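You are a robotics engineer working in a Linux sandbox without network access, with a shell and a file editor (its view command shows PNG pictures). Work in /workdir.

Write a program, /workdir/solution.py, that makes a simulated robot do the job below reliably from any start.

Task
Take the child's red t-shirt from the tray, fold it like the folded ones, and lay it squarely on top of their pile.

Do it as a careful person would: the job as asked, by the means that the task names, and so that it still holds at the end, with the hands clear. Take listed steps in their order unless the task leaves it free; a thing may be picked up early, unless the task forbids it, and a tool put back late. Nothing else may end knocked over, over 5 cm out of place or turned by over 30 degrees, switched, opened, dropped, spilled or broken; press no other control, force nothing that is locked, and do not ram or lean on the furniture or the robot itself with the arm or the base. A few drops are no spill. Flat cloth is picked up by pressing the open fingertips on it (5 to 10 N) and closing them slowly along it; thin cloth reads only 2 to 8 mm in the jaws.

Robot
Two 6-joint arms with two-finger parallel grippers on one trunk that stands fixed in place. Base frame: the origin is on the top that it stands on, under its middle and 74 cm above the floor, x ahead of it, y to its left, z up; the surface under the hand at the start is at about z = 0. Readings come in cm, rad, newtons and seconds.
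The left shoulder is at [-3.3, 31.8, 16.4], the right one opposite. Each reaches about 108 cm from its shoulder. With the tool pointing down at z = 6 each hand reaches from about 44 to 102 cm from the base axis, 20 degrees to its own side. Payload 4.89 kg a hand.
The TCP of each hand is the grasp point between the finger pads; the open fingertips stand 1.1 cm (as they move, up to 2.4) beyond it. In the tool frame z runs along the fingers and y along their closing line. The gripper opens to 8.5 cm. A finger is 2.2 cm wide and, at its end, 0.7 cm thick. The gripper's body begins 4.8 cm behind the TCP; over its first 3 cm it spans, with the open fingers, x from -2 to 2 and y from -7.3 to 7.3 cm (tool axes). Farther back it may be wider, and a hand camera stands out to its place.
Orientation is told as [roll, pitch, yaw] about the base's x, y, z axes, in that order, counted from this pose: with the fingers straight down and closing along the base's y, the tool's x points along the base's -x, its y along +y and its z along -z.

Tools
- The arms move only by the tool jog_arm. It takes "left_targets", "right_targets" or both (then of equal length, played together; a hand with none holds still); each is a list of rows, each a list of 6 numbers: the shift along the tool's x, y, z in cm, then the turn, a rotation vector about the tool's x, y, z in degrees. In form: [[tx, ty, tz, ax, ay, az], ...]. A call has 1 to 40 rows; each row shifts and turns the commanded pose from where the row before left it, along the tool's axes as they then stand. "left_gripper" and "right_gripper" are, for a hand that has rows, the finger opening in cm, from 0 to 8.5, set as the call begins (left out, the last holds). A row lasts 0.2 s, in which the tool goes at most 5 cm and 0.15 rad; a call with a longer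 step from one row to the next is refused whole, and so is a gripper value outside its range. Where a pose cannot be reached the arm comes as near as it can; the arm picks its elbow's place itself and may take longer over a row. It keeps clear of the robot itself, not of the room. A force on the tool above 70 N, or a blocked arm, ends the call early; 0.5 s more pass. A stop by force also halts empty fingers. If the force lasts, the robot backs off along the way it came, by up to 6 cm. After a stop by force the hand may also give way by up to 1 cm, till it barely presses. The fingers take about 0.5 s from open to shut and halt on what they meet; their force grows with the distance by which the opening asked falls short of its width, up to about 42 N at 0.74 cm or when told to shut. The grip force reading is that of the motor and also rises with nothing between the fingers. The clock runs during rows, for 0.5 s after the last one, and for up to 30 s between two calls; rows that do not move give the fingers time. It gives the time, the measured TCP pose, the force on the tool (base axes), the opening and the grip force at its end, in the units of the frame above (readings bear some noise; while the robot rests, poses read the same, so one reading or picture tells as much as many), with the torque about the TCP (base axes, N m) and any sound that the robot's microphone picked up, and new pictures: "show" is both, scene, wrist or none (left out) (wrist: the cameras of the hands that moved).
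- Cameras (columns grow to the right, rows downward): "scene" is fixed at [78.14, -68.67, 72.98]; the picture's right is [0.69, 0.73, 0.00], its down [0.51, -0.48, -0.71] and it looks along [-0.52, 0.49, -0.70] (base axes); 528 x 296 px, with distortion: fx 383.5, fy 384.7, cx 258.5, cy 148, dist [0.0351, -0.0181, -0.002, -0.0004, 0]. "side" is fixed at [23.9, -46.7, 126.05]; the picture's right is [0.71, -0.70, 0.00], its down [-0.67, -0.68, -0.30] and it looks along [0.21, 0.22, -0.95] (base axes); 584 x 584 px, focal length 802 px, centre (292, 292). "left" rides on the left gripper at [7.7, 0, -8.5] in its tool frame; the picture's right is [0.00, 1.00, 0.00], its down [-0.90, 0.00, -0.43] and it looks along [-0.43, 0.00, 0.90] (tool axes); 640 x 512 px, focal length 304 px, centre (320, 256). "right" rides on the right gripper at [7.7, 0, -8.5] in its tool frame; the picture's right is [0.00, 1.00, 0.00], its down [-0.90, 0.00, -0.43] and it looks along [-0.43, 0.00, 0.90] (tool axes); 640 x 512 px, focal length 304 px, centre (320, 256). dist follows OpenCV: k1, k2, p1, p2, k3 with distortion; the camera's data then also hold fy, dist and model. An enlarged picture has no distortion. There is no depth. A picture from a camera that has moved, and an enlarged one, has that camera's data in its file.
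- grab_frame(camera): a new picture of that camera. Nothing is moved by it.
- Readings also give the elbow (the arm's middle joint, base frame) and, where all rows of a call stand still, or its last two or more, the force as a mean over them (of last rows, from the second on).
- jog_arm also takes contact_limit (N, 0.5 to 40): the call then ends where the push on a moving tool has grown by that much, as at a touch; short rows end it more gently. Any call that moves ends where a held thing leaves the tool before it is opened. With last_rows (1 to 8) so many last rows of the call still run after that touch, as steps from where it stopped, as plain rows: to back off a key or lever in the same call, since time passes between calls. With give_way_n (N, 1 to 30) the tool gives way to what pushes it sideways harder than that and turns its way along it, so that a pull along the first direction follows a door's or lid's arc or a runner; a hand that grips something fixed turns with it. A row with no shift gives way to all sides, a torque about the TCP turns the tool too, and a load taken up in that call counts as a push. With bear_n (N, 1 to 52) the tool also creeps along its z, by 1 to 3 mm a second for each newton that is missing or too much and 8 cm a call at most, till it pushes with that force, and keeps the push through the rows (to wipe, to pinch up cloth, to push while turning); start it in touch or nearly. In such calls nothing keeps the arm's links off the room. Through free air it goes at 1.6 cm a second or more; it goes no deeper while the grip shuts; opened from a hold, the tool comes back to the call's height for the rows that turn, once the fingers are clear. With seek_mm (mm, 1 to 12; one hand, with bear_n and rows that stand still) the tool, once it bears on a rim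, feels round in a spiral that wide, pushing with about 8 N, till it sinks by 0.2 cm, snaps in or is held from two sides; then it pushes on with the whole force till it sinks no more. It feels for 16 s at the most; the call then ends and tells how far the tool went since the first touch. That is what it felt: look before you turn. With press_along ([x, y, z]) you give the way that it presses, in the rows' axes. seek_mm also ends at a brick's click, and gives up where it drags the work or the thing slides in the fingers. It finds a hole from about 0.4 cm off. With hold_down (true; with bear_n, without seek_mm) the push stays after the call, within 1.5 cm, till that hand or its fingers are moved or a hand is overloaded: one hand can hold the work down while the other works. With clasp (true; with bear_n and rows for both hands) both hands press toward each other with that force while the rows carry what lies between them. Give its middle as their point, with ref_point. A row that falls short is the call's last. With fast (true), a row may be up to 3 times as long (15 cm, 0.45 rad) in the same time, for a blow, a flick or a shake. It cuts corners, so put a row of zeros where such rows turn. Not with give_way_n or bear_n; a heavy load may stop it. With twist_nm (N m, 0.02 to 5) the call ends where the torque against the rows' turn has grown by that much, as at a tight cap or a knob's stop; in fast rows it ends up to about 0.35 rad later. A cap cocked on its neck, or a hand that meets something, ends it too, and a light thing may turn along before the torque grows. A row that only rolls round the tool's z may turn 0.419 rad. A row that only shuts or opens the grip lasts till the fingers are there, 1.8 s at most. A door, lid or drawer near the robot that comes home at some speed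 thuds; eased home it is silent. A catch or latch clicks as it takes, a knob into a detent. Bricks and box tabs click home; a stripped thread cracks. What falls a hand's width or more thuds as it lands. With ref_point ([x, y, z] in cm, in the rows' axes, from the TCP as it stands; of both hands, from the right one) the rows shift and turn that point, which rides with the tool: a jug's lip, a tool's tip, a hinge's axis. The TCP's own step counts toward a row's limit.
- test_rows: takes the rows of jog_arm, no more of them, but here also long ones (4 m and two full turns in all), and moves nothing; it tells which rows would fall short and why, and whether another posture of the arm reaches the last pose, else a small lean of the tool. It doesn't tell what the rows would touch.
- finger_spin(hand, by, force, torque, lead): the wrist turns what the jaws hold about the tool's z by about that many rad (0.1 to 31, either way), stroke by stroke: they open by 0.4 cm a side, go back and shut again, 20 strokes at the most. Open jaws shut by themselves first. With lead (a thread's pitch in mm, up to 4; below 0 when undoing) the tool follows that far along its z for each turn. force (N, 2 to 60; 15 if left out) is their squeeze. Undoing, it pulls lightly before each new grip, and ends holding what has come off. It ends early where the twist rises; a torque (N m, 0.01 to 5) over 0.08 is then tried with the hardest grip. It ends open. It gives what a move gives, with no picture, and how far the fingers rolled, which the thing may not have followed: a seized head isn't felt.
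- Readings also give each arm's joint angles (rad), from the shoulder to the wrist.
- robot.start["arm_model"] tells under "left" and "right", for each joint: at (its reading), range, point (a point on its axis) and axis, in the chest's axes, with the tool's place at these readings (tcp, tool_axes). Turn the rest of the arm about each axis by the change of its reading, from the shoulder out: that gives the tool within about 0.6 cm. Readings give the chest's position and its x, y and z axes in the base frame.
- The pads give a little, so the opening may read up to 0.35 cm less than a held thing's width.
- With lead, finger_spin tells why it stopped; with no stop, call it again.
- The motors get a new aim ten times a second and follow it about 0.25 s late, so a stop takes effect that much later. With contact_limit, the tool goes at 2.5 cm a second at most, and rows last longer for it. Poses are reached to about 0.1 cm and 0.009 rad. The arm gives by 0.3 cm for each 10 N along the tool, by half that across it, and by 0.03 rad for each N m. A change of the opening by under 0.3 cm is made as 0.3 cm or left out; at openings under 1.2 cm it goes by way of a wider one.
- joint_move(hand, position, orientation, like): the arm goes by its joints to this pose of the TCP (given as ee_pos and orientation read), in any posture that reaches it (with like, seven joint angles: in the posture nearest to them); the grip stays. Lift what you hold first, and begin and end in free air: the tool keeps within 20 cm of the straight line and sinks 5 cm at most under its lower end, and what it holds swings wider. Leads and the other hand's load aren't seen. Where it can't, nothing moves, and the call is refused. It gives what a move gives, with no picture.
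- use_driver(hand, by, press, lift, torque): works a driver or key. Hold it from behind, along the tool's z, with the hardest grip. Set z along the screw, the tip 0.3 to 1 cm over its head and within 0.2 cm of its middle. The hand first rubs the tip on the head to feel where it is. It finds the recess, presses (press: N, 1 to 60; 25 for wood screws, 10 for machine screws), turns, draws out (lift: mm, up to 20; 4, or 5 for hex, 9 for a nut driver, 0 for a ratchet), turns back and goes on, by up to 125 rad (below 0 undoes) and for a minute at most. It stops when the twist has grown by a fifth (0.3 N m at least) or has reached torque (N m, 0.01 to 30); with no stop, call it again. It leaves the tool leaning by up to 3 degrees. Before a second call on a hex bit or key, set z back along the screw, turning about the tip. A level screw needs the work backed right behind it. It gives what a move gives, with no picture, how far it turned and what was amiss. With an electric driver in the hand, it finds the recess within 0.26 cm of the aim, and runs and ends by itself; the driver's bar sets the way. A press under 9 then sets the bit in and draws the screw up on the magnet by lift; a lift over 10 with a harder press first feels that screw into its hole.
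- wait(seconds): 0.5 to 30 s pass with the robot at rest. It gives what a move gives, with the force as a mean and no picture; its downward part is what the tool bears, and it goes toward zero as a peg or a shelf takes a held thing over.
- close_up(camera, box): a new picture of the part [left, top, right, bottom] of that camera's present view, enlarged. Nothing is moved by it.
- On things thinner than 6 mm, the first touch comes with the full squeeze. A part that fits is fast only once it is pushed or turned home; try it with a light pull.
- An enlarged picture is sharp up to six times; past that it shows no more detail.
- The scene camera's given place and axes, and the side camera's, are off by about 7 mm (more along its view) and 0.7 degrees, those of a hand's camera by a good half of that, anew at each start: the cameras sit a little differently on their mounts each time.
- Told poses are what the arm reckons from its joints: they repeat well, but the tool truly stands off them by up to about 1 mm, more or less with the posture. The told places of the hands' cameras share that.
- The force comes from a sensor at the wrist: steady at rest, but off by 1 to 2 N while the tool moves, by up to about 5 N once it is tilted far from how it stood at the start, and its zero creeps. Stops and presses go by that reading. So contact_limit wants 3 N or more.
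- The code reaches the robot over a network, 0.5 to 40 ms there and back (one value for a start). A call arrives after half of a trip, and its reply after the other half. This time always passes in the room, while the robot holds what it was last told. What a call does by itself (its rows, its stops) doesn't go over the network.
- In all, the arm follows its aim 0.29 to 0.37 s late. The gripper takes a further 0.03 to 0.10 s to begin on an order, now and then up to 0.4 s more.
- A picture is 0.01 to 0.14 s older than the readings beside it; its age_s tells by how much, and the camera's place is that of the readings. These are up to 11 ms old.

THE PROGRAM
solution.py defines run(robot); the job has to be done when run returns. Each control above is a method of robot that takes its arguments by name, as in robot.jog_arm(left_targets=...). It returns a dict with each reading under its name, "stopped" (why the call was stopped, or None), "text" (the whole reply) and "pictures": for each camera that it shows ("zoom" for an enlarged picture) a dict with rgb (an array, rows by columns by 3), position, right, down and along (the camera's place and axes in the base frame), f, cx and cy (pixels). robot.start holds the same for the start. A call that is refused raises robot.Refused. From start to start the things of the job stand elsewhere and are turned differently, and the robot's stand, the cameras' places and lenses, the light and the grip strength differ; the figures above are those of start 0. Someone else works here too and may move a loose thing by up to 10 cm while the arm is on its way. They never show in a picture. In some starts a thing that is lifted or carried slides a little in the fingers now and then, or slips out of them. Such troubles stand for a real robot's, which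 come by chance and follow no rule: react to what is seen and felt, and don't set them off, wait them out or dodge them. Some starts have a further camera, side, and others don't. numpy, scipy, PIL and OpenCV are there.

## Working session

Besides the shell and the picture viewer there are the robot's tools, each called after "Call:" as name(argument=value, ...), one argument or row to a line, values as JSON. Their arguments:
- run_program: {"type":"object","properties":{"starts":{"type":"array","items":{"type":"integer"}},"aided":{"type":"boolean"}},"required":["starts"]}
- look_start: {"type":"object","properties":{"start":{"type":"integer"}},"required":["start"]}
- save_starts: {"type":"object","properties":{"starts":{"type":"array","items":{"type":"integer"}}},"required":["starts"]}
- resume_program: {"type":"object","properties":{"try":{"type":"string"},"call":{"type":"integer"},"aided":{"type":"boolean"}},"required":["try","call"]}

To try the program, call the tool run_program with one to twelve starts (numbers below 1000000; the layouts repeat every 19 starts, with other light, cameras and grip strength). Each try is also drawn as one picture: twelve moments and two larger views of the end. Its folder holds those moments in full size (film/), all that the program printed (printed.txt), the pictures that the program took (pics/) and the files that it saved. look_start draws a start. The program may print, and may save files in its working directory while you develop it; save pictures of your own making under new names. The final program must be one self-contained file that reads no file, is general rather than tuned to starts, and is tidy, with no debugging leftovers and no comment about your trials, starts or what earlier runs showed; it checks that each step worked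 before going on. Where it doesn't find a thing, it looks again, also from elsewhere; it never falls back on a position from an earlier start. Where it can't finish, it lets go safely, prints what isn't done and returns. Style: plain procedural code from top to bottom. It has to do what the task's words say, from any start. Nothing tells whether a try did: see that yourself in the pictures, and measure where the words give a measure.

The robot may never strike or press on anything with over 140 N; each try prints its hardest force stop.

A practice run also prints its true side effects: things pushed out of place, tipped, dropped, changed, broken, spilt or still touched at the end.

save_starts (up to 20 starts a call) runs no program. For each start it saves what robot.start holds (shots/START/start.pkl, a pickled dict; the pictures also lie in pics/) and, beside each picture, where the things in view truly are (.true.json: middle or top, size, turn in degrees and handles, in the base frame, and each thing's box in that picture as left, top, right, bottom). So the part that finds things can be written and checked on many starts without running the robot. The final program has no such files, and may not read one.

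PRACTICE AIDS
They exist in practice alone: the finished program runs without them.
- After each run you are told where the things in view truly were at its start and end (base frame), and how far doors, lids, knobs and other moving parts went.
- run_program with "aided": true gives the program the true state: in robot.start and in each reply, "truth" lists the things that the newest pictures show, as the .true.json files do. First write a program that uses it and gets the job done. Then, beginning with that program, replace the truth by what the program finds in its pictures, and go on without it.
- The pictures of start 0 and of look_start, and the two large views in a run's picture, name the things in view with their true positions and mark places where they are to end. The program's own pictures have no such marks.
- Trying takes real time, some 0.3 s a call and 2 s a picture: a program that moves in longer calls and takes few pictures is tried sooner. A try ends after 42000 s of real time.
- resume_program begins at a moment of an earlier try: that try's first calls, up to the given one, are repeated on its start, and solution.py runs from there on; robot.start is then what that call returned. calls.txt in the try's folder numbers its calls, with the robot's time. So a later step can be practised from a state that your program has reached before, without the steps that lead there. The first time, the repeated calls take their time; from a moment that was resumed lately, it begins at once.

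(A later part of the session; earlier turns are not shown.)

View /tmp/m.png

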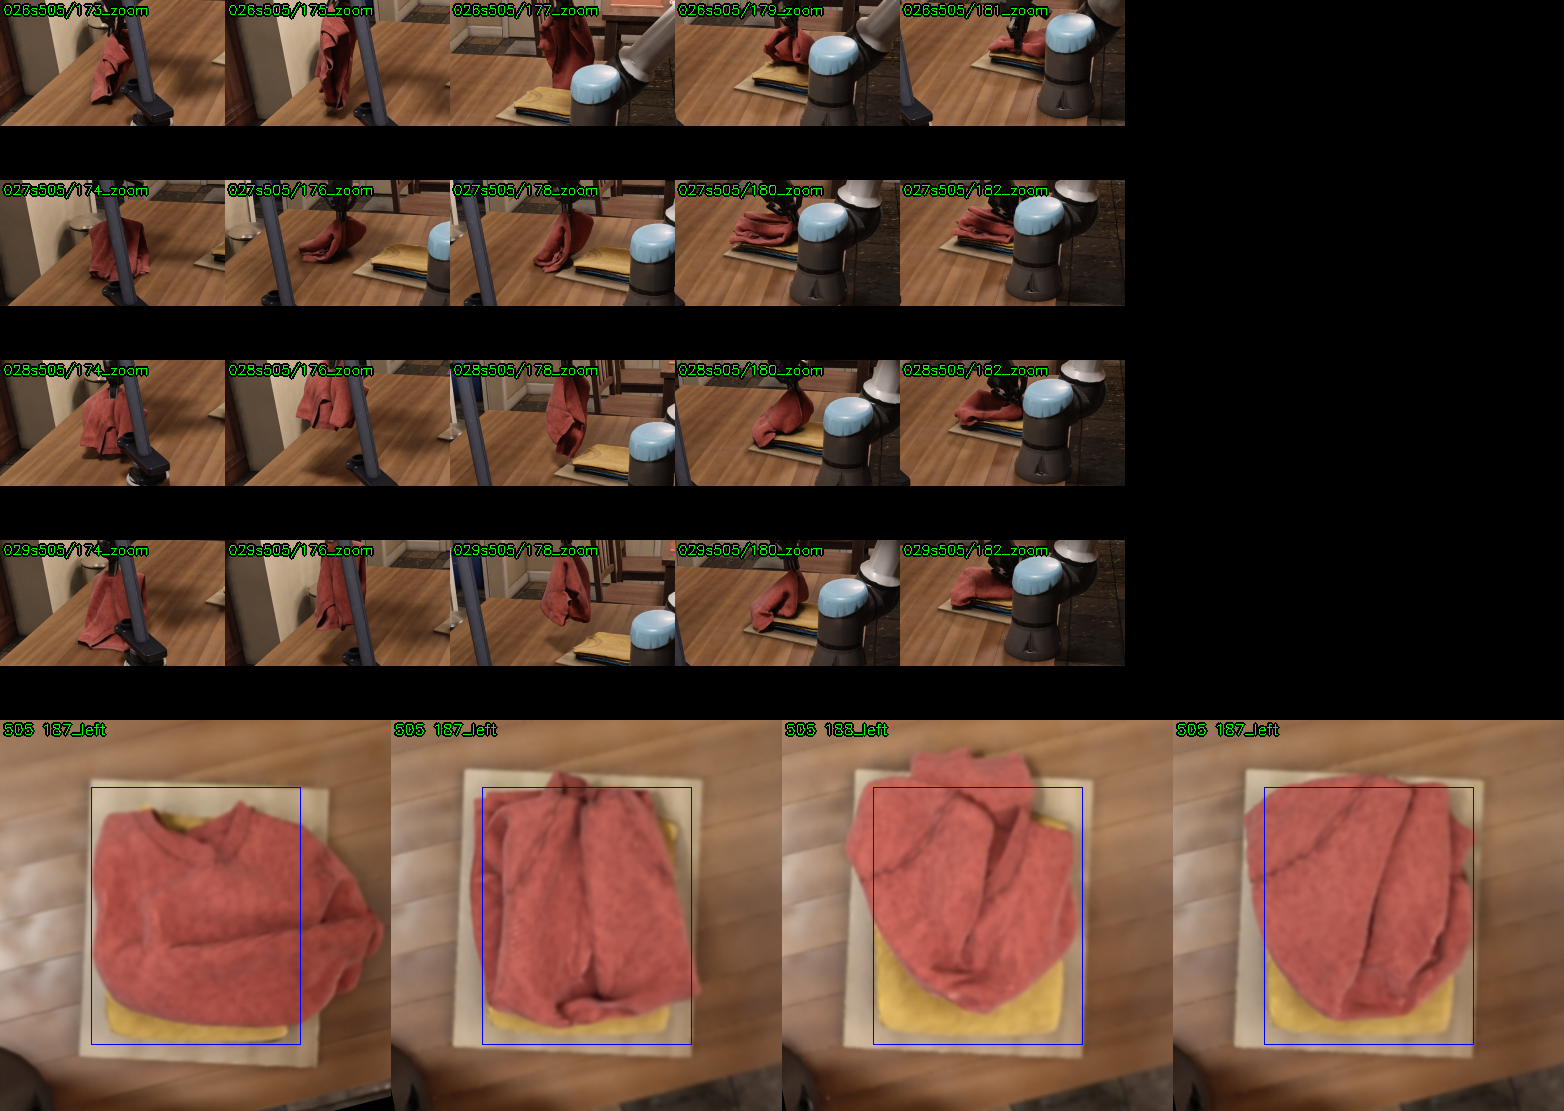

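```bash
cd /workdir; ls dev dev/t; wc -l dev/p*.py dev/x_*.py; cat dev/build.sh; cat dev/p1_arms.py
```

```text
dev:
__pycache__
build.sh
counter
data.py
fin.py
kin.py
lib0.py
lib1.py
mock.py
mont.py
old
ortho.py
p1_arms.py
p2_look.py
p35_shirt.py
p3_find.py
p4_plan.py
p5_steps.py
plan_view.py
pre.py
reach.pkl
shirts.py
show.py
sub.py
t
worlds.pkl
x_cal.py
x_carry.py
x_exp.py
x_gather.py
x_log.py
x_probe.py

dev/t:
mkworlds.py
reach_c.py
t11.py
t12.py
t13.py
t6.py
t7.py
  319 dev/p1_arms.py
  102 dev/p2_look.py
  101 dev/p35_shirt.py
  126 dev/p3_find.py
  358 dev/p4_plan.py
  347 dev/p5_steps.py
   25 dev/plan_view.py
   12 dev/pre.py
   18 dev/x_cal.py
   92 dev/x_carry.py
  111 dev/x_exp.py
   32 dev/x_gather.py
   27 dev/x_log.py
   46 dev/x_probe.py
 1716 total
#!/bin/bash
# build.sh [extra files...]: concatenates the parts (+ extras) into solution.py
cd /workdir; cat dev/p1_*.py dev/p2_*.py dev/p3_*.py dev/p35_*.py dev/p4_*.py dev/p5_*.py "$@" > solution.py; python -m py_compile solution.py && wc -l solution.py
"""Take the red t-shirt from its tray, fold it and lay it on the pile of folded ones.

The shirt is shaken out by its sleeves and laid flat on its face by its hem, with both hands. One
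hand then folds the sides in and the hem up, and turns the bundle over onto the pile. All places
come from the hands' cameras. Lengths are in cm; angles are in rad unless they are called degrees.
"""
import contextlib
import functools
import itertools

import cv2
import numpy as np
from scipy import ndimage
from scipy.spatial import cKDTree
from scipy.spatial.transform import Rotation

HANDS = ("left", "right")
OTHER = {"left": "right", "right": "left"}
UP = np.array([0.0, 0.0, 1.0])

# The robot: two mirrored six-joint arms and the camera mast between them.
MIRROR = {"left": -1, "right": 1}
SHOULDER = {"left": np.array([6.0, 42.0, 16.4]), "right": np.array([6.0, -42.0, 16.4])}
UPPER_ARM, FOREARM, WRIST_OFFSET, WRIST, TOOL = 42.5, 39.2, 13.35, 10.0, 24.2
JOINT_LOW = np.array([-2.967, -1.658, 0.035, -1.152, 0.3, -3.054])
JOINT_HIGH = np.array([2.967, 1.955, 2.862, 4.765, 2.84, 3.054])
MAST = (np.array([[0.3, 0.0, 8.0], [0.0, 0.0, 0.0]]), np.array([[-17.0, 0.0, 82.0], [0.0, 0.0, 5.0]]),
        np.array([1.8, 5.4]))
LINK_RADII = np.array([7.6, 6.0, 5.0, 6.1, 4.3, 4.6, 4.1, 4.0, 1.9, 2.5, 1.4])
KEEP_OFF = 2.6
TOOL_DOWN = np.diag([-1.0, 1.0, -1.0])
FINGERTIP = 2.4
CAMERA_PLACE = np.array([7.7, 0.0, -8.5])
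CAMERA_AXES = np.array([[0.0, 1.0, 0.0], [-0.903, 0.0, -0.429], [-0.429, 0.0, 0.903]])
FOCAL, PICTURE_MIDDLE = 303.8, np.array([320.0, 256.0])
WIDE_OPEN = 8.5
TUCKED = np.array([0.0, -0.62, 2.0, 1.38, np.pi / 2, 0.0])
PARKED = np.array([-1.9, -0.3, 1.85, 1.55, np.pi / 2, 0.0])

# The things: the heights of the tray's rim and of the pile, how far the pile's board stands out under it,
# the hue from which on cloth counts as red, and about how long and wide a shirt is, flat and folded.
TRAY_RIM, PILE_HEIGHT, BOARD_MARGIN = 3.0, 5.0, 3.6
RED = 0.22
BODY, FOLDED = np.array([44.0, 32.0]), np.array([23.0, 18.5])
SLEEVE_SPAN = 42.0

# Planning: the step between tool orientations, the grid of the reach maps and the heights of a pinch.
NOTCH = np.radians(15)
REACH_HALF, REACH_CELL, REACH_LEVELS = 102, 3.0, np.linspace(0.5, 45.5, 4)
APPROACH = (16.0, 12.0, 8.0, 4.0, 0.4)
PINCH = len(APPROACH) - 1

# The way of the fingertips that lay the hanging bundle on the pile (along, height).
LAY = np.array([(-22, 31), (-20.5, 27), (-17, 23.5), (-13.5, 20), (-10, 16.5), (-6.5, 13), (-3, 9.5), (0, 6.5)])
CARRY_INSET, CARRY_LEAD = 1.5, 2.5

# The ways of laying the shirt down with two hands, in a frame at the end of the stroke: the corners of the
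# stroke (along, height), one side of the outlines that the body and the sleeves come to lie on, and the
# places that both hands, or one of them, must be able to pinch afterwards.
STROKES = {
    "sleeves": {"way": [(-30, 42), (-30, 31.5)], "choices": 12, "both": [(-28, 14)], "either": [],
                "body": [(1, 0), (1, 16), (-30, 16), (-30, 0)], "sleeves": [(0, 22), (-5, 20)]},
    "hem": {"way": [(-41, 44), (-34, 38)], "choices": 12, "both": [(-39, 7.5), (2, 7.5)], "either": [(0, 15), (-30, 18), (-15, 0)],
            "body": [(2.5, 0), (2.5, 16), (-37, 16), (-42, 6), (-42, 0)], "sleeves": [(-25, 20), (-29, 22), (-33, 21)]},
    "relay": {"way": [(-12, 42), (-12, 31.5)], "choices": 40, "both": [(0, -21)], "either": [],
              "body": [(3, 0), (3, 16), (-14, 16), (-14, 0)], "sleeves": []},
}

# What is known at the moment: the robot, its last readings and what it has seen.
world = {}


class Setback(Exception):
    """A step did not work out."""


# ---------------------------------------------------------------- geometry

def unit(vector):
    return vector / np.linalg.norm(vector, axis=-1, keepdims=True)


def length(vector):
    return np.linalg.norm(vector, axis=-1)


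def dot(a, b):
    return np.einsum("...i,...i->...", a, b)


def wrap(angle):
    return (angle + np.pi) % (2 * np.pi) - np.pi


def heading(vector):
    return np.arctan2(vector[..., 1], vector[..., 0])


def direction(angle):
    return np.stack([np.cos(angle), np.sin(angle)], -1)


def leftward(vector):
    return np.stack([-vector[..., 1], vector[..., 0]], -1)


def raised(xy, z):
    xy = np.asarray(xy, float)
    return np.concatenate([xy, np.broadcast_to(np.asarray(z, float)[..., None], xy.shape[:-1] + (1,))], -1)


def subdivide(rows, counts):
    """The rows, with the step to each next one cut into so many equal parts."""
    parts = [np.linspace(a, b, int(n) + 1)[1:] for a, b, n in zip(rows, rows[1:], counts)]
    return np.concatenate([np.asarray(rows)[:1]] + parts)


def pick(capsules, index):
    starts, ends, radii = capsules
    return starts[..., index, :], ends[..., index, :], radii[index]


def gap(first, second):
    """The least distance between two sets of capsules (starts, ends, radii)."""
    u, v = (first[1] - first[0])[..., :, None, :], (second[1] - second[0])[..., None, :, :]
    w = first[0][..., :, None, :] - second[0][..., None, :, :]
    uu, vv, uv, uw, vw = dot(u, u), dot(v, v), dot(u, v), dot(u, w), dot(v, w)
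    s = np.clip((uv * vw - vv * uw) / np.maximum(uu * vv - uv * uv, 1e-9), 0, 1)
    t = np.clip((uv * s + vw) / vv, 0, 1)
    s = np.clip((uv * t - uw) / uu, 0, 1)
    squared = dot(w, w) + s * (s * uu + 2 * uw) + t * (t * vv - 2 * vw) - 2 * s * t * uv
    return (np.sqrt(np.maximum(squared, 0)) - first[2][:, None] - second[2]).min((-1, -2))


# ---------------------------------------------------------------- the arms

def arm_plane(hand, pan):
    """The level directions along the arm and toward the side on which its wrist is set off."""
    out = raised(direction(MIRROR[hand] * pan), 0)
    return out, MIRROR[hand] * np.cross(UP, out)


def skeleton(hand, q):
    """The elbow, the wrist's points, the TCP, the tool's axes and the arm's side at joint angles q."""
    out, side = arm_plane(hand, q[..., 0])
    lift, bend, pitch, swing, spin = (q[..., i, None] for i in range(1, 6))
    elbow = SHOULDER[hand] + UPPER_ARM * (np.sin(lift) * out + np.cos(lift) * UP)
    wrist = elbow + FOREARM * (np.sin(lift + bend) * out + np.cos(lift + bend) * UP)
    droop = lift + bend - pitch
    link = np.cos(droop) * out - np.sin(droop) * UP
    z = np.cos(swing) * side - np.sin(swing) * (np.cos(droop) * UP + np.sin(droop) * out)
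    x = -np.cos(spin) * link - MIRROR[hand] * np.sin(spin) * np.cross(z, link)
    knee = wrist + WRIST_OFFSET * side
    root = knee + WRIST * link
    return elbow, wrist, knee, root, root + TOOL * z, np.stack([x, np.cross(z, x), z], -1), side


def tool_pose(hand, q):
    return skeleton(hand, q)[4:6]


def joints_for(hand, tcp, axes):
    """The joint angles for a pose of the tool; NaN where it is out of reach."""
    x, z = axes[..., 0], axes[..., 2]
    root = tcp - TOOL * z - SHOULDER[hand]
    with np.errstate(invalid="ignore", divide="ignore"):
        pan = wrap(MIRROR[hand] * heading(root) - np.arcsin(WRIST_OFFSET / length(root[..., :2])))
        out, side = arm_plane(hand, pan)
        droop = np.arctan2(-dot(z, out), -z[..., 2])
        link = np.cos(droop)[..., None] * out - np.sin(droop)[..., None] * UP
        reach, rise = dot(root - WRIST * link, out), (root - WRIST * link)[..., 2]
        bend = np.arccos((reach ** 2 + rise ** 2 - UPPER_ARM ** 2 - FOREARM ** 2) / (2 * UPPER_ARM * FOREARM))
        lift = np.arctan2(reach, rise) - np.arctan2(FOREARM * np.sin(bend), UPPER_ARM + FOREARM * np.cos(bend))
        spin = MIRROR[hand] * np.arctan2(-dot(np.cross(z, link), x), -dot(link, x))
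        pitch = wrap(lift + bend - droop - 1.8) + 1.8
        return np.stack([pan, lift, bend, pitch, np.arccos(dot(z, side)), spin], -1)


def links(hand, q):
    """The arm as capsules: foot, shoulder, upper arm, elbow, forearm, wrist (3), camera, knuckles, tips."""
    elbow, wrist, knee, root, tcp, axes, side = skeleton(hand, q)
    x, y, z = np.moveaxis(axes, -1, 0)
    shoulder = np.broadcast_to(SHOULDER[hand], tcp.shape)
    ends = [(shoulder * [1, 1, 0], shoulder + UP), (shoulder, shoulder + 14.1 * side),
            (shoulder + 13.9 * side, elbow + 13.9 * side), (elbow + 15.7 * side, elbow - side),
            (elbow + 0.7 * side, wrist + 0.7 * side), (wrist - 1.6 * side, knee),
            (knee + 0.24 * (knee - root), root), (root - 2.1 * z, tcp - 9 * z),
            (tcp - 12 * z + 4 * x, tcp - 10.5 * z + 8.2 * x),
            (tcp - 6 * z - 5 * y, tcp - 6 * z + 5 * y), (tcp - 4.2 * y, tcp + 4.2 * y)]
    return np.stack([a for a, _ in ends], -2), np.stack([b for _, b in ends], -2), LINK_RADII


def clearance(hand, q, other_q=None):
    """How far the arm is from its limits, the table, the robot's body and the other arm."""
    arm = links(hand, q)
    moving, wrist = pick(arm, slice(2, None)), pick(arm, slice(5, None))
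    lowest = np.minimum(arm[0], arm[1])[..., 2] - LINK_RADII
    room = [gap(wrist, pick(arm, slice(0, 3))) - KEEP_OFF, gap(moving, MAST) - KEEP_OFF,
            lowest[..., 2:9].min(-1) - 5.5, lowest[..., 9] - 1,
            40 * (np.minimum(q - JOINT_LOW, JOINT_HIGH - q).min(-1) - 0.02), 20 * (q[..., 2] - 0.22)]
    if other_q is not None:
        room.append(gap(moving, links(OTHER[hand], other_q)) - KEEP_OFF)
    return np.nan_to_num(np.min(room, 0), nan=-99)


def crowding(room):
    """What it costs to have so little clearance."""
    return 0.5 * np.clip(3 - room, 0, None) ** 2 + 100 * (room < 0)


def leaning(closing, side, ahead, twist):
    """Tool axes for jaws that close along a heading, leant across and along that line, then twisted."""
    angles = np.stack(np.broadcast_arrays(side, ahead, closing + twist - np.pi / 2), -1)
    turn = Rotation.from_euler("yxz", angles.reshape(-1, 3)).as_matrix()
    return turn.reshape(angles.shape[:-1] + (3, 3)) @ TOOL_DOWN


def pose(hand):
    reading = world["reading"]
    turn = Rotation.from_euler("xyz", reading[hand + "_orientation"]).as_matrix()
    return np.array(reading[hand + "_ee_pos"], float), turn @ TOOL_DOWN


def joints(hand):
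    return np.delete(world["reading"][hand + "_joint angles"], 2)


def jog(rows, grip=None, **options):
    """One call of jog_arm with rows for each hand that is named."""
    for hand, targets in rows.items():
        options[hand + "_targets"] = np.asarray(targets, float).tolist()
        if grip is not None:
            options[hand + "_gripper"] = float(grip)
    world["reading"] = world["robot"].jog_arm(**options)
    return world["reading"]["stopped"]


def stay(hands, rows, grip=None, **options):
    return jog({hand: np.zeros((rows, 6)) for hand in hands}, grip, **options)


def follow(paths, step=4.5, grip=None, **options):
    """Move the hands together through their lists of poses."""
    paths = {hand: [pose(hand)] + list(path) for hand, path in paths.items()}
    rows = {hand: [] for hand in paths}
    for leg in range(len(next(iter(paths.values()))) - 1):
        moves = {}
        for hand, path in paths.items():
            (start, axes), (end, end_axes) = path[leg:leg + 2]
            moves[hand] = end - start, axes, Rotation.from_matrix(axes.T @ end_axes).as_rotvec()
        count = int(max(max(length(shift) / step, length(turn) / 0.145) for shift, _, turn in moves.values())) + 1
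        for (hand, (shift, axes, turn)), k in itertools.product(moves.items(), range(count)):
            axes = axes @ Rotation.from_rotvec(turn * k / count).as_matrix()
            rows[hand].append(np.r_[axes.T @ shift, np.degrees(turn)] / count)
    for first in range(0, len(next(iter(rows.values()))), 40):
        stopped = jog({hand: part[first:first + 40] for hand, part in rows.items()}, grip, **options)
        if stopped or "out of reach" in world["reading"]["text"]:
            break
    for hand, path in paths.items():
        if length(pose(hand)[0] - path[-1][0]) > 1.5 and not (stopped and "contact_limit" in options):
            raise Setback(f"the {hand} hand did not get where it was to go ({stopped or 'out of reach'})")


def poses(ways, part=slice(None)):
    """The lists of poses for this part of the hands' ways, which are given in joint angles."""
    return {hand: list(zip(*tool_pose(hand, way[part]))) for hand, way in ways.items()}


def free_route(hand, start, goal, other):
    """Joint angles along a clear way past the other arm, direct or by way of the tucked arm; else None."""
    if np.abs(goal - start).max() < 0.01:
        return np.array([start])
    floor = min(tool_pose(hand, np.array([start, goal]))[0][:, 2].min() - 1.5, 20)
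    needed = min(clearance(hand, start, other) - 0.2, max(clearance(hand, goal, other), 0) - 0.2, 1.5)
    if clearance(hand, goal, other) < needed:
        return None
    tucked = np.array([TUCKED + q * [1, 0, 0, 0, 0, 1] for q in (start, goal)])
    shares, best = np.linspace(0, 1, 6), None
    ways = [[start, start + a * (tucked[0] - start), goal + b * (tucked[1] - goal), goal]
            for a, b in itertools.product(shares, shares)]
    random = np.random.default_rng(0)
    detours = [[start, *(tucked + random.uniform(0, 0.9, (2, 1)) ** 2 * ([start, goal] - tucked) + shift), goal]
               for shift in random.normal(size=(200, 2, 6)) * [0.4, 0.15, 0.2, 0.3, 0.3, 0.4]]
    for batch in (ways, detours):
        for way in map(np.array, batch):
            steps = np.abs(np.diff(way, axis=0)).max(1)
            if best is None or steps.sum() < best[0]:
                route = subdivide(way, np.ceil(steps / 0.05))
                if clearance(hand, route, other).min() >= needed and tool_pose(hand, route)[0][:, 2].min() >= floor:
                    best = steps.sum(), route
        if best:
            return best[1]
    return None


def even_rows(hand, route):
    """The route thinned out to poses that are one full row apart."""
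    fine = subdivide(route, np.full(len(route) - 1, 4))
    tcp, axes = tool_pose(hand, fine)
    turns = Rotation.from_matrix(np.swapaxes(axes[:-1], 1, 2) @ axes[1:]).magnitude()
    effort = np.r_[0, np.cumsum(np.maximum(length(np.diff(tcp, axis=0)) / 4.3, turns / 0.138) + 1e-6)]
    marks = np.linspace(0, effort[-1], int(effort[-1]) + 2)[1:]
    return np.stack([np.interp(marks, effort, angle) for angle in fine.T], -1)


def travel(goals):
    """Take both empty hands to their joint angles, one by one. One arm may first have to wait aside."""
    now = {hand: joints(hand) for hand in HANDS}
    asides = [goals] + [dict.fromkeys(HANDS, TUCKED + [pan, 0, 0, 0, 0, 0]) for pan in (-1.9, -1.0, -2.6, 0.0)]
    for aside, (first, second) in itertools.product(asides, itertools.permutations(HANDS)):
        legs = [(first, now[first], aside[first], now[second]), (second, now[second], goals[second], aside[first]),
                (first, aside[first], goals[first], goals[second])]
        routes = list(itertools.takewhile(lambda route: route is not None, itertools.starmap(free_route, legs)))
        if len(routes) == len(legs):
            for (hand, *_), route in zip(legs, routes):
                if len(route) > 1:
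                    follow(poses({hand: even_rows(hand, route)}), grip=WIDE_OPEN)
            return
    raise Setback("the arms have no clear way")
```

```bash
cd /workdir; cat dev/p4_plan.py
```

```text
# ---------------------------------------------------------------- planning

def map_reach(hand):
    """What it costs the hand, in leaning and crowding, to have its fingertips at each place and level."""
    tips = np.stack([raised(square(0, REACH_HALF, REACH_CELL), z) for z in REACH_LEVELS], 2)
    costs = np.full(tips.shape[:-1], 60.0)
    for notches, bearing in [(0, 0)] + list(itertools.product(range(1, 6), np.arange(12) * np.pi / 6)):
        axes = leaning(bearing, 0, notches * NOTCH, 0)
        lean_cost = np.where(tips[..., 2] < 5, 2 if notches < 3 else 4, 0.5) * notches ** 2
        q = joints_for(hand, tips - FINGERTIP * axes[:, 2], axes) * [1, 1, 1, 1, 1, 0]
        open_cells = np.isfinite(q).all(-1) & (lean_cost < costs)
        cost = lean_cost[open_cells] + crowding(clearance(hand, q[open_cells], PARKED))
        costs[open_cells] = np.minimum(costs[open_cells], cost)
    return costs


def reach_cost(hand, tips):
    cells = (tips - [-REACH_HALF, -REACH_HALF, REACH_LEVELS[0]]) / [REACH_CELL, REACH_CELL, np.diff(REACH_LEVELS)[0]]
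    return ndimage.map_coordinates(world["reach"][hand], np.moveaxis(cells, -1, 0), order=1, mode="nearest")


def level_line(first, second):
    """The line between two places on the table, as a capsule."""
    first, second = np.broadcast_arrays(raised(first[..., None, :2], 0), raised(second[..., None, :2], 0.01))
    return first, second, np.zeros(1)


def tangle_cost(left, right):
    """What it costs that the arms come near each other, or cross, with the hands at these places."""
    return 0.08 * np.clip(20 - gap(level_line(SHOULDER["left"], left), level_line(SHOULDER["right"], right)), 0, None) ** 2


def snag_cost(first, second, margin=8):
    """What it costs that cloth hanging between two places comes near the mast or an arm's foot."""
    feet = np.array([[0, 0, 0], *(SHOULDER[hand] * [1, 1, 0] for hand in HANDS)])
    room = gap(level_line(first, second), (feet, feet - [[9, 0, 0], [1, 0, 0], [1, 0, 0]], np.array([2, 8, 8])))
    return 0.1 * np.clip(margin - room, 0, None) ** 2 + 100 * (room < 0)


def table_depth(places):
    """How far the places are inside the part of the table that the robot and the tray leave free."""
    depths = [depth_in(world["table"], places), length(places) - 7]
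    depths += [length(places - SHOULDER[hand][:2]) - 9 for hand in HANDS]
    if world["tray"]:
        depths.append(-depth_in(world["tray"], places))
    return np.min(depths, 0)


def free_depth(places):
    """How far the places are inside the bare part of the table."""
    return np.minimum(table_depth(places), -depth_in(world["pile"], places) - BOARD_MARGIN)


def stroke_lines(kind, span, sense):
    """The ways of the two hands' fingertips through a stroke. Sense 1 has the left hand on the stroke's left."""
    corners = np.insert(STROKES[kind]["way"] + [(-1.5, 2), (0, 1)], 1, 1, axis=1)
    line = subdivide(corners, np.ceil(length(np.diff(corners, axis=0)) / 4.5))
    return np.array([line * [1, side * span / 2, 1] for side in (sense, -sense)])


def best_sites(kind, span, sense):
    """Frames in which a stroke could end, each with its cost, the best first."""
    stroke, lines = STROKES[kind], stroke_lines(kind, span, sense)
    middles = square(0, REACH_HALF, 2.0).reshape(-1, 2)
    middles = middles[free_depth(middles) > 0]
    alongs = np.tile(direction(np.radians(np.arange(0, 360, 5))), (len(middles), 1))
    middles, cost = middles.repeat(72, 0), np.zeros(len(alongs))

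    def placed(along, left, z=0.5):
        return raised(middles + along * alongs + left * leftward(alongs), z)

    outline = subdivide(stroke["body"], np.ceil(length(np.diff(stroke["body"], axis=0)) / 4))
    inner = outline[1::3] * (1, 0.3)
    for (along, left), side in itertools.product(np.r_[outline, inner], (1, -1)):
        depth = free_depth(placed(along, side * left)[:, :2])
        cost += 0.02 * np.clip(5 - depth, 0, None) ** 2 + (4 if kind == "hem" else 1.5) * np.clip(1 - depth, 0, None) ** 2
        middles, alongs, cost = middles[cost < 60], alongs[cost < 60], cost[cost < 60]
    for left, right in np.moveaxis(lines, 1, 0)[::-3]:
        left, right = placed(*left), placed(*right)
        cost += 0.3 * (reach_cost("left", left) + reach_cost("right", right)) + 0.5 * snag_cost(left, right)
        cost += tangle_cost(left, right)
        middles, alongs, cost = middles[cost < 60], alongs[cost < 60], cost[cost < 60]
    for (along, left), side in itertools.product(stroke["sleeves"], (1, -1)):
        cost += 0.5 * np.clip(3 - free_depth(placed(along, side * left)[:, :2]), 0, None) ** 2
    for (along, left), side in itertools.product(stroke["either"], (1, -1)):
        cost += np.minimum(*(reach_cost(hand, placed(along, side * left)) for hand in HANDS))
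    for along, left in stroke["both"]:
        left, right = placed(along, sense * left), placed(along, -sense * left)
        cost += reach_cost("left", left) + reach_cost("right", right) + tangle_cost(left, right)
        cost += sum(0.5 * np.clip(4 - free_depth(grip[:, :2]), 0, None) ** 2 for grip in (left, right))
    sites = []
    while len(sites) < stroke["choices"] and cost.size and cost.min() < 80:
        best = cost.argmin()
        sites.append((cost[best], frame(middles[best], alongs[best])))
        cost[length(middles - middles[best]) + 25 * length(alongs - alongs[best]) < 7] = np.inf
    return sites


def arcs(offsets, start, end, count):
    """The best curved ways between two places, with their costs, for hands that keep these offsets from them."""
    share = np.linspace(0, 1, count)[:, None]
    bends = square(0, 42, 7).reshape(-1, 1, 2)
    ways = (1 - share) * start[:2] + share * end[:2] + 2 * share * (1 - share) * bends
    ways = raised(ways, np.interp(np.arange(count), [0, min(7, count - 1)], [start[2], end[2]]))
    costs = sum(0.4 * reach_cost(hand, ways + offset).sum(1) for hand, offset in offsets.items())
    costs += 0.002 * length(bends[:, 0]) ** 2
    best = np.argsort(costs)[:20]
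    return ways[best], costs[best]


def carry_route(starts, ends, span):
    """The ways of both hands that carry the shirt between them, and their cost."""
    count = max(int(length(ends - starts).max() / 3.8) + 3, 8)
    (left, left_cost), (right, right_cost) = (arcs({hand: 0}, *way, count) for hand, *way in zip(HANDS, starts, ends))
    left, right = np.broadcast_arrays(left[:, None], right)
    costs = snag_cost(left, right) + 0.3 * tangle_cost(left, right) + np.clip(length(left - right) - span, 0, None) ** 2
    costs = costs.sum(-1) + left_cost[:, None] + right_cost
    best = np.unravel_index(costs.argmin(), costs.shape)
    return np.array([left[best], right[best]]), costs[best] + 0.1 * count


def postures(hand, tips, closings, aheads, stiffness):
    """The joint angles and their costs for every orientation of the tool at every place of a path.

    The orientations are a grid: jaws this way round or that, and notches of leaning across and along
    the closing line and of twist. Each place has a stiffness against each of the three kinds of notch.
    """
    flip, side, ahead, twist = np.meshgrid([1, -1], np.arange(-5, 6), np.arange(-5, 6), np.arange(-6, 7), indexing="ij")
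    for tip, closing, wanted, stiff in zip(tips, closings, aheads, stiffness):
        axes = leaning(closing + (flip < 0) * np.pi, side * NOTCH, flip * wanted + ahead * NOTCH, twist * NOTCH)
        q = joints_for(hand, tip - FINGERTIP * axes[..., 2], axes)
        cost = stiff[0] * side ** 2.0 + stiff[1] * ahead ** 2 + stiff[2] * twist ** 2
        usable = (cost < 30) & (np.abs(q[..., 5]) < 2.6) & np.isfinite(q).all(-1)
        cost[usable] += crowding(clearance(hand, q[usable]))
        yield q, np.where(usable & (cost < 100), cost, np.inf)


def cheapest_way(hand, grid, other_way):
    """The cheapest sequence of postures in which the orientation changes by a notch at most, and its cost.

    The shoulder cannot turn through straight behind, so all postures keep to one side of that.
    """
    totals, toll = [], 0.3
    pan_side = np.sign(np.nansum([q[..., 0].flat[cost.argmin()] for q, cost in grid]))
    for (q, cost), other_q in zip(grid, other_way):
        before = totals[-1] if totals else np.zeros(cost.shape)
        for axis in (1, 2, 3):
            before = np.minimum(before, ndimage.minimum_filter1d(before, 3, axis, mode="nearest") + toll)
        total = np.where(pan_side * q[..., 0] > -2.4, before + cost, np.inf)
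        usable = np.isfinite(total)
        if not usable.any():
            return np.inf, None
        if other_q is not None:
            arm = pick(links(hand, q[usable]), slice(2, None))
            total[usable] += crowding(gap(arm, links(OTHER[hand], other_q)) - KEEP_OFF)
        totals.append(total)
    cells = np.moveaxis(np.indices(totals[0].shape), 0, -1)
    tolls, way = 0, []
    for total, (q, _) in zip(totals[::-1], grid[::-1]):
        cell = np.unravel_index((total + tolls).argmin(), total.shape)
        way.insert(0, q[cell])
        steps = np.abs(cells - cell)
        tolls = np.where((steps.max(-1) > 1) | (steps[..., 0] > 0), np.inf, toll * steps.sum(-1))
    return totals[-1].min(), np.array(way)


def plan(paths):
    """The cost and the joint angles for the hands along their paths; None if there are none. An idle arm is parked."""
    grids = {hand: list(postures(hand, *path)) for hand, path in paths.items()}
    ways = {hand: itertools.repeat(None if hand in paths else PARKED) for hand in HANDS}
    costs = {}
    for hand in list(paths) * len(paths):
        costs[hand], ways[hand] = cheapest_way(hand, grids[hand], ways[OTHER[hand]])
        if ways[hand] is None:
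            return np.inf, None
    for hand in paths:
        other_way = ways[OTHER[hand]] if OTHER[hand] in paths else PARKED
        if clearance(hand, ways[hand], other_way).min() < 0 or np.abs(np.diff(ways[hand], axis=0)).max() > 1.2:
            return np.inf, None
    return sum(costs.values()), {hand: ways[hand] for hand in paths}


def stiffness_along(count, air, end):
    """Stiff at the pinch, where both fingertips must touch, and as given in the air and at the end."""
    stiffness = np.tile(np.array(air, float), (count, 1))
    stiffness[:PINCH + 2] = [0.3, 0.5, 0.3]
    stiffness[PINCH - 1:PINCH + 1] = [3.5, 99, 4]
    stiffness[-3:] = end
    return stiffness


def pass_options(kind, grips, span, sites, side=0):
    """The ways of both hands' fingertips from the grips through a stroke, with cost and site, the best first.

    The first grip is to end on the stroke's left (side 1), on its right (-1) or on either (0).
    """
    heights = APPROACH + (4.5, 9, 13.5)
    lifts = np.array([raised(np.tile(grip, (len(heights), 1)), heights) for grip in grips])
    options = []
    for sense, order in [(sense, order) for sense in sites for order in (1, -1) if side in (0, sense * order)]:
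        starts, lines = lifts[::order], stroke_lines(kind, span, sense)
        pinch_cost = tangle_cost(*starts[:, 0]) + sum(reach_cost(*task)[PINCH] for task in zip(HANDS, starts))
        for cost, site in sites[sense] if pinch_cost < 60 else ():
            strokes = raised(from_frame(site, lines[..., :2]), lines[..., 2])
            route, route_cost = carry_route(starts[:, -1], strokes[:, 0], span)
            if pinch_cost + route_cost < 80:
                tips = np.concatenate([starts, route[:, 1:-1], strokes], 1)
                options.append((cost + pinch_cost + route_cost, tips, dict(site, kind=kind, side=sense * order, order=order)))
    return sorted(options, key=lambda option: option[0])


def best_pass(kind, options):
    """The cost, the joint angles and the site of the option that the arms can best follow; else None."""
    best = None
    for rough_cost, tips, site in options:
        if best and best[0] < rough_cost + 3:
            break
        count = tips.shape[1]
        closings = np.unwrap(heading(tips[0] - tips[1])) + (0 if kind == "hem" else np.pi / 2)
        stiffness = stiffness_along(count, [0.08, 0.08, 0.02], [0.4, 0.4, 0.6 if kind == "hem" else 0.03])
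        cost, ways = plan({hand: (way, closings, np.zeros(count), stiffness) for hand, way in zip(HANDS, tips)})
        print("   option", round(rough_cost, 1), site["kind"], site["side"] * site["order"], site["middle"], round(np.degrees(heading(site["along"]))), "dp", round(cost, 1))  # DEV
        cost = rough_cost + 0.5 * cost + (0.4 * folding_cost(site) if ways and kind == "hem" else 0)
        if ways and (not best or cost < best[0]):
            best = cost, ways, site
    return best


def plan_pass(kind, grips, span, side):
    """Joint angles for both hands to pinch the grips, carry the shirt and lay it down, and the site.

    Where the mast stands between the shirt and all good sites, the plan is for a relay instead: the
    shirt is put down where the hands can take hold of it anew and go on.
    """
    sites = {sense: best_sites(kind, span, sense) for sense in (1, -1)}
    best = best_pass(kind, pass_options(kind, grips, span, sites, side)[:10])
    if best:
        return best[1:]
    relays = []
    for option in pass_options("relay", grips, span, {sense: best_sites("relay", span, sense) for sense in (1, -1)}):
        ends = option[1][::option[2]["order"], -1, :2]
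        onward = pass_options(kind, ends, span, {sense: sites[sense][:2] for sense in sites}, side)
        relays += [(option[0] + onward[0][0], option, onward[:2])] if onward else []
    for rough_cost, option, onward in sorted(relays, key=lambda relay: relay[0])[:12]:
        second = (not best or best[0] > rough_cost + 6) and best_pass(kind, onward)
        first = second and best_pass(kind, [option])
        if first and (not best or first[0] + second[0] < best[0]):
            best = first[0] + second[0], *first[1:]
    if not best:
        raise Setback("the hands have no way to spread the shirt from where it lies")
    return best[1:]


def plan_course(courses, half):
    """The cost and the joint angles for the best of these courses of the fingertips.

    Both hands go this far to the course's sides, or else one keeps to it, by preference one that is out.
    """
    teams = [dict(zip(HANDS, (side, -side))) for side in (half, -half)] if half else [{hand: 0} for hand in HANDS]
    choices = [(np.inf, None)]
    for team, course in itertools.product(teams, courses):
        tips, closings, *rest = course(team)
        across = raised(leftward(direction(closings)), 0)
        paths = {hand: (tips + offset * across, closings, *rest) for hand, offset in team.items()}
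        crossed = half and tangle_cost(paths["left"][0], paths["right"][0]).max() > 30
        if not crossed and all(reach_cost(hand, path[0]).max() < 55 for hand, path in paths.items()):
            cost, ways = plan(paths)
            choices.append((cost + 3 * sum(np.allclose(joints(hand), PARKED, atol=0.05) for hand in team), ways))
    return min(choices, key=lambda choice: choice[0])


def plan_fold(grip, goal, end_height, half=0):
    """Joint angles to pinch the grip and take it over to the goal in an arch, with the fingers trailing."""
    reach = length(goal - grip)
    angles = np.linspace(0, np.pi, max(8, int(reach / 3)))[1:]
    shares = (1 - np.cos(angles)) / 2
    arch = raised(grip + shares[:, None] * (goal - grip), 0.3 + (end_height - 0.3) * shares + 0.41 * reach * np.sin(angles))
    tips = np.concatenate([raised(np.tile(grip, (PINCH + 1, 1)), APPROACH), arch])
    aheads = np.r_[np.zeros(PINCH + 1), -0.6 * angles / np.pi]
    course = tips, np.full(len(tips), heading(goal - grip)), aheads, stiffness_along(len(tips), [0.6, 0.2, 1.5], [1, 0.5, 3])
    return plan_course([lambda hands: course], half)


def moved(box, local):
    return frame(from_frame(box, local), box["along"], box["size"])


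def plan_carry(bundle, pile):
    """Joint angles for both hands to peel the bundle up by its fold, turn it and lay it on the pile, collar first."""
    source, target = moved(bundle, (bundle["size"][0] / 2 - CARRY_INSET, 0)), moved(pile, (bundle["size"][0] / 2 - CARRY_LEAD, 0))
    heights = np.linspace(0.8, LAY[0, 1], 9)
    peel = raised(from_frame(source, np.outer(np.minimum(0.7 * (heights - 0.8), 12), (-1, 0))), heights)
    lift = np.r_[peel[0] + np.outer(APPROACH, UP), peel[1:]]
    lay = raised(from_frame(target, LAY * (1, 0)), LAY[:, 1])
    first = heading(source["along"])
    shortest = wrap(heading(target["along"]) - first)

    def course(team, turn):
        count = int(max(length(lay[0] - lift[-1]) / 3.8, abs(turn) / 0.2)) + 3
        turns = first + turn * np.linspace(0, 1, count)
        ways, costs = arcs({hand: side * raised(leftward(direction(turns)), 0) for hand, side in team.items()}, lift[-1], lay[0], count)
        route = ways[(costs + snag_cost(ways, ways, 16).sum(1)).argmin()]
        tips = np.concatenate([lift, route[1:-1], lay])
        closings = np.r_[np.full(len(lift), first), turns[1:-1], np.full(len(lay), first + turn)]
        stiffness = stiffness_along(len(tips), [0.3, 0.15, 0.4], [1, 0.3, 3])
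        return tips, closings, np.zeros(len(tips)), stiffness

    turns = [turn for turn in (shortest, shortest - np.copysign(2 * np.pi, shortest)) if abs(turn) < 4]
    return plan_course([functools.partial(course, turn=turn) for turn in turns], bundle["size"][1] / 2 - 1.8)


def plan_slide(board, goal, toward):
    """Joint angles for one hand to press its open fingers on the board's margin, on this side, and slide it to the goal."""
    side = turned(board, toward)
    way = to_frame(side, side["middle"] + toward)
    reach = side["size"] / 2 + (BOARD_MARGIN - 1.3, -4.5)
    press = from_frame(side, (reach[0], np.clip(reach[0] * way[1] / way[0], -reach[1], reach[1])))
    count = max(int(length(goal["middle"] - board["middle"]) / 3), 2) + 1
    turns = np.linspace(0, wrap(heading(goal["along"]) - heading(board["along"])), count)
    places = [from_frame(frame(middle, direction(turn)), press - board["middle"])
              for middle, turn in zip(np.linspace(board["middle"], goal["middle"], count), turns)]
    tips = np.r_[raised(press, 0.8) + np.outer(APPROACH, UP), raised(places[1:], 1.2)]
    closings = heading(side["along"]) + np.pi / 2 + np.r_[np.zeros(PINCH), turns]
    stiffness = np.tile([99.0, 99, 99], (len(tips), 1))
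    return plan_course([lambda team: (tips, closings, np.zeros(len(tips)), stiffness)], 0)


def board_shifts(bundle, pile):
    """Places to which the pile's board can be slid so that both hands reach it, the best first."""
    shifts = square(0, 48, 2.0).reshape(-1, 2)
    rim = square(0, 0.5, 0.125).reshape(-1, 2)
    rim = from_frame(pile, rim[np.abs(rim).max(1) > 0.49] * (pile["size"] + 2 * BOARD_MARGIN))
    swept = rim + np.linspace(0, 1, 9)[:, None, None, None] * shifts[:, None]
    room = np.minimum(table_depth(swept), -depth_in(bundle, swept) - 3).min(2)
    shifts = shifts[(room >= np.minimum(room[0], 0) - 0.5).all(0)]
    costs = []
    for side in (7.5, -7.5):
        left, right = (raised(from_frame(pile, LAY[[1, 4, -1]] * (1, 0) + (9, u)) + shifts[:, None], LAY[[1, 4, -1], 1]) for u in (side, -side))
        costs.append((reach_cost("left", left) + reach_cost("right", right) + tangle_cost(left, right)).sum(1) + 0.2 * length(shifts))
    best = []
    for cost in costs:
        for _ in range(4):
            index = cost.argmin()
            best.append((cost[index], frame(pile["middle"] + shifts[index], pile["along"], pile["size"])))
            cost[length(shifts - shifts[index]) < 6] = np.inf
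    return sorted(best, key=lambda choice: choice[0])


def folding_cost(site):
    """What the folds and the carry to the pile cost over the usual, if the shirt's hem is laid down at this site."""
    moves = [[(v, side * u), (v, side * (18 - u))] for v, u in ((-30, 20), (-1, 15)) for side in (1, -1)]
    costs = [plan_fold(*from_frame(site, move), 1.5)[0] for move in moves]
    costs.append(plan_fold(*from_frame(site, [(-39, 0), (2, 0)]), 2.4, 7.5)[0] - 10)
    costs.append(plan_carry(frame(from_frame(site, (-7, 0)), -site["along"], FOLDED), world["pile"])[0] - 10)
    print("      folding", np.round(costs, 1))  # DEV
    return np.clip(np.array(costs) - 5, 0, 150).sum()
```

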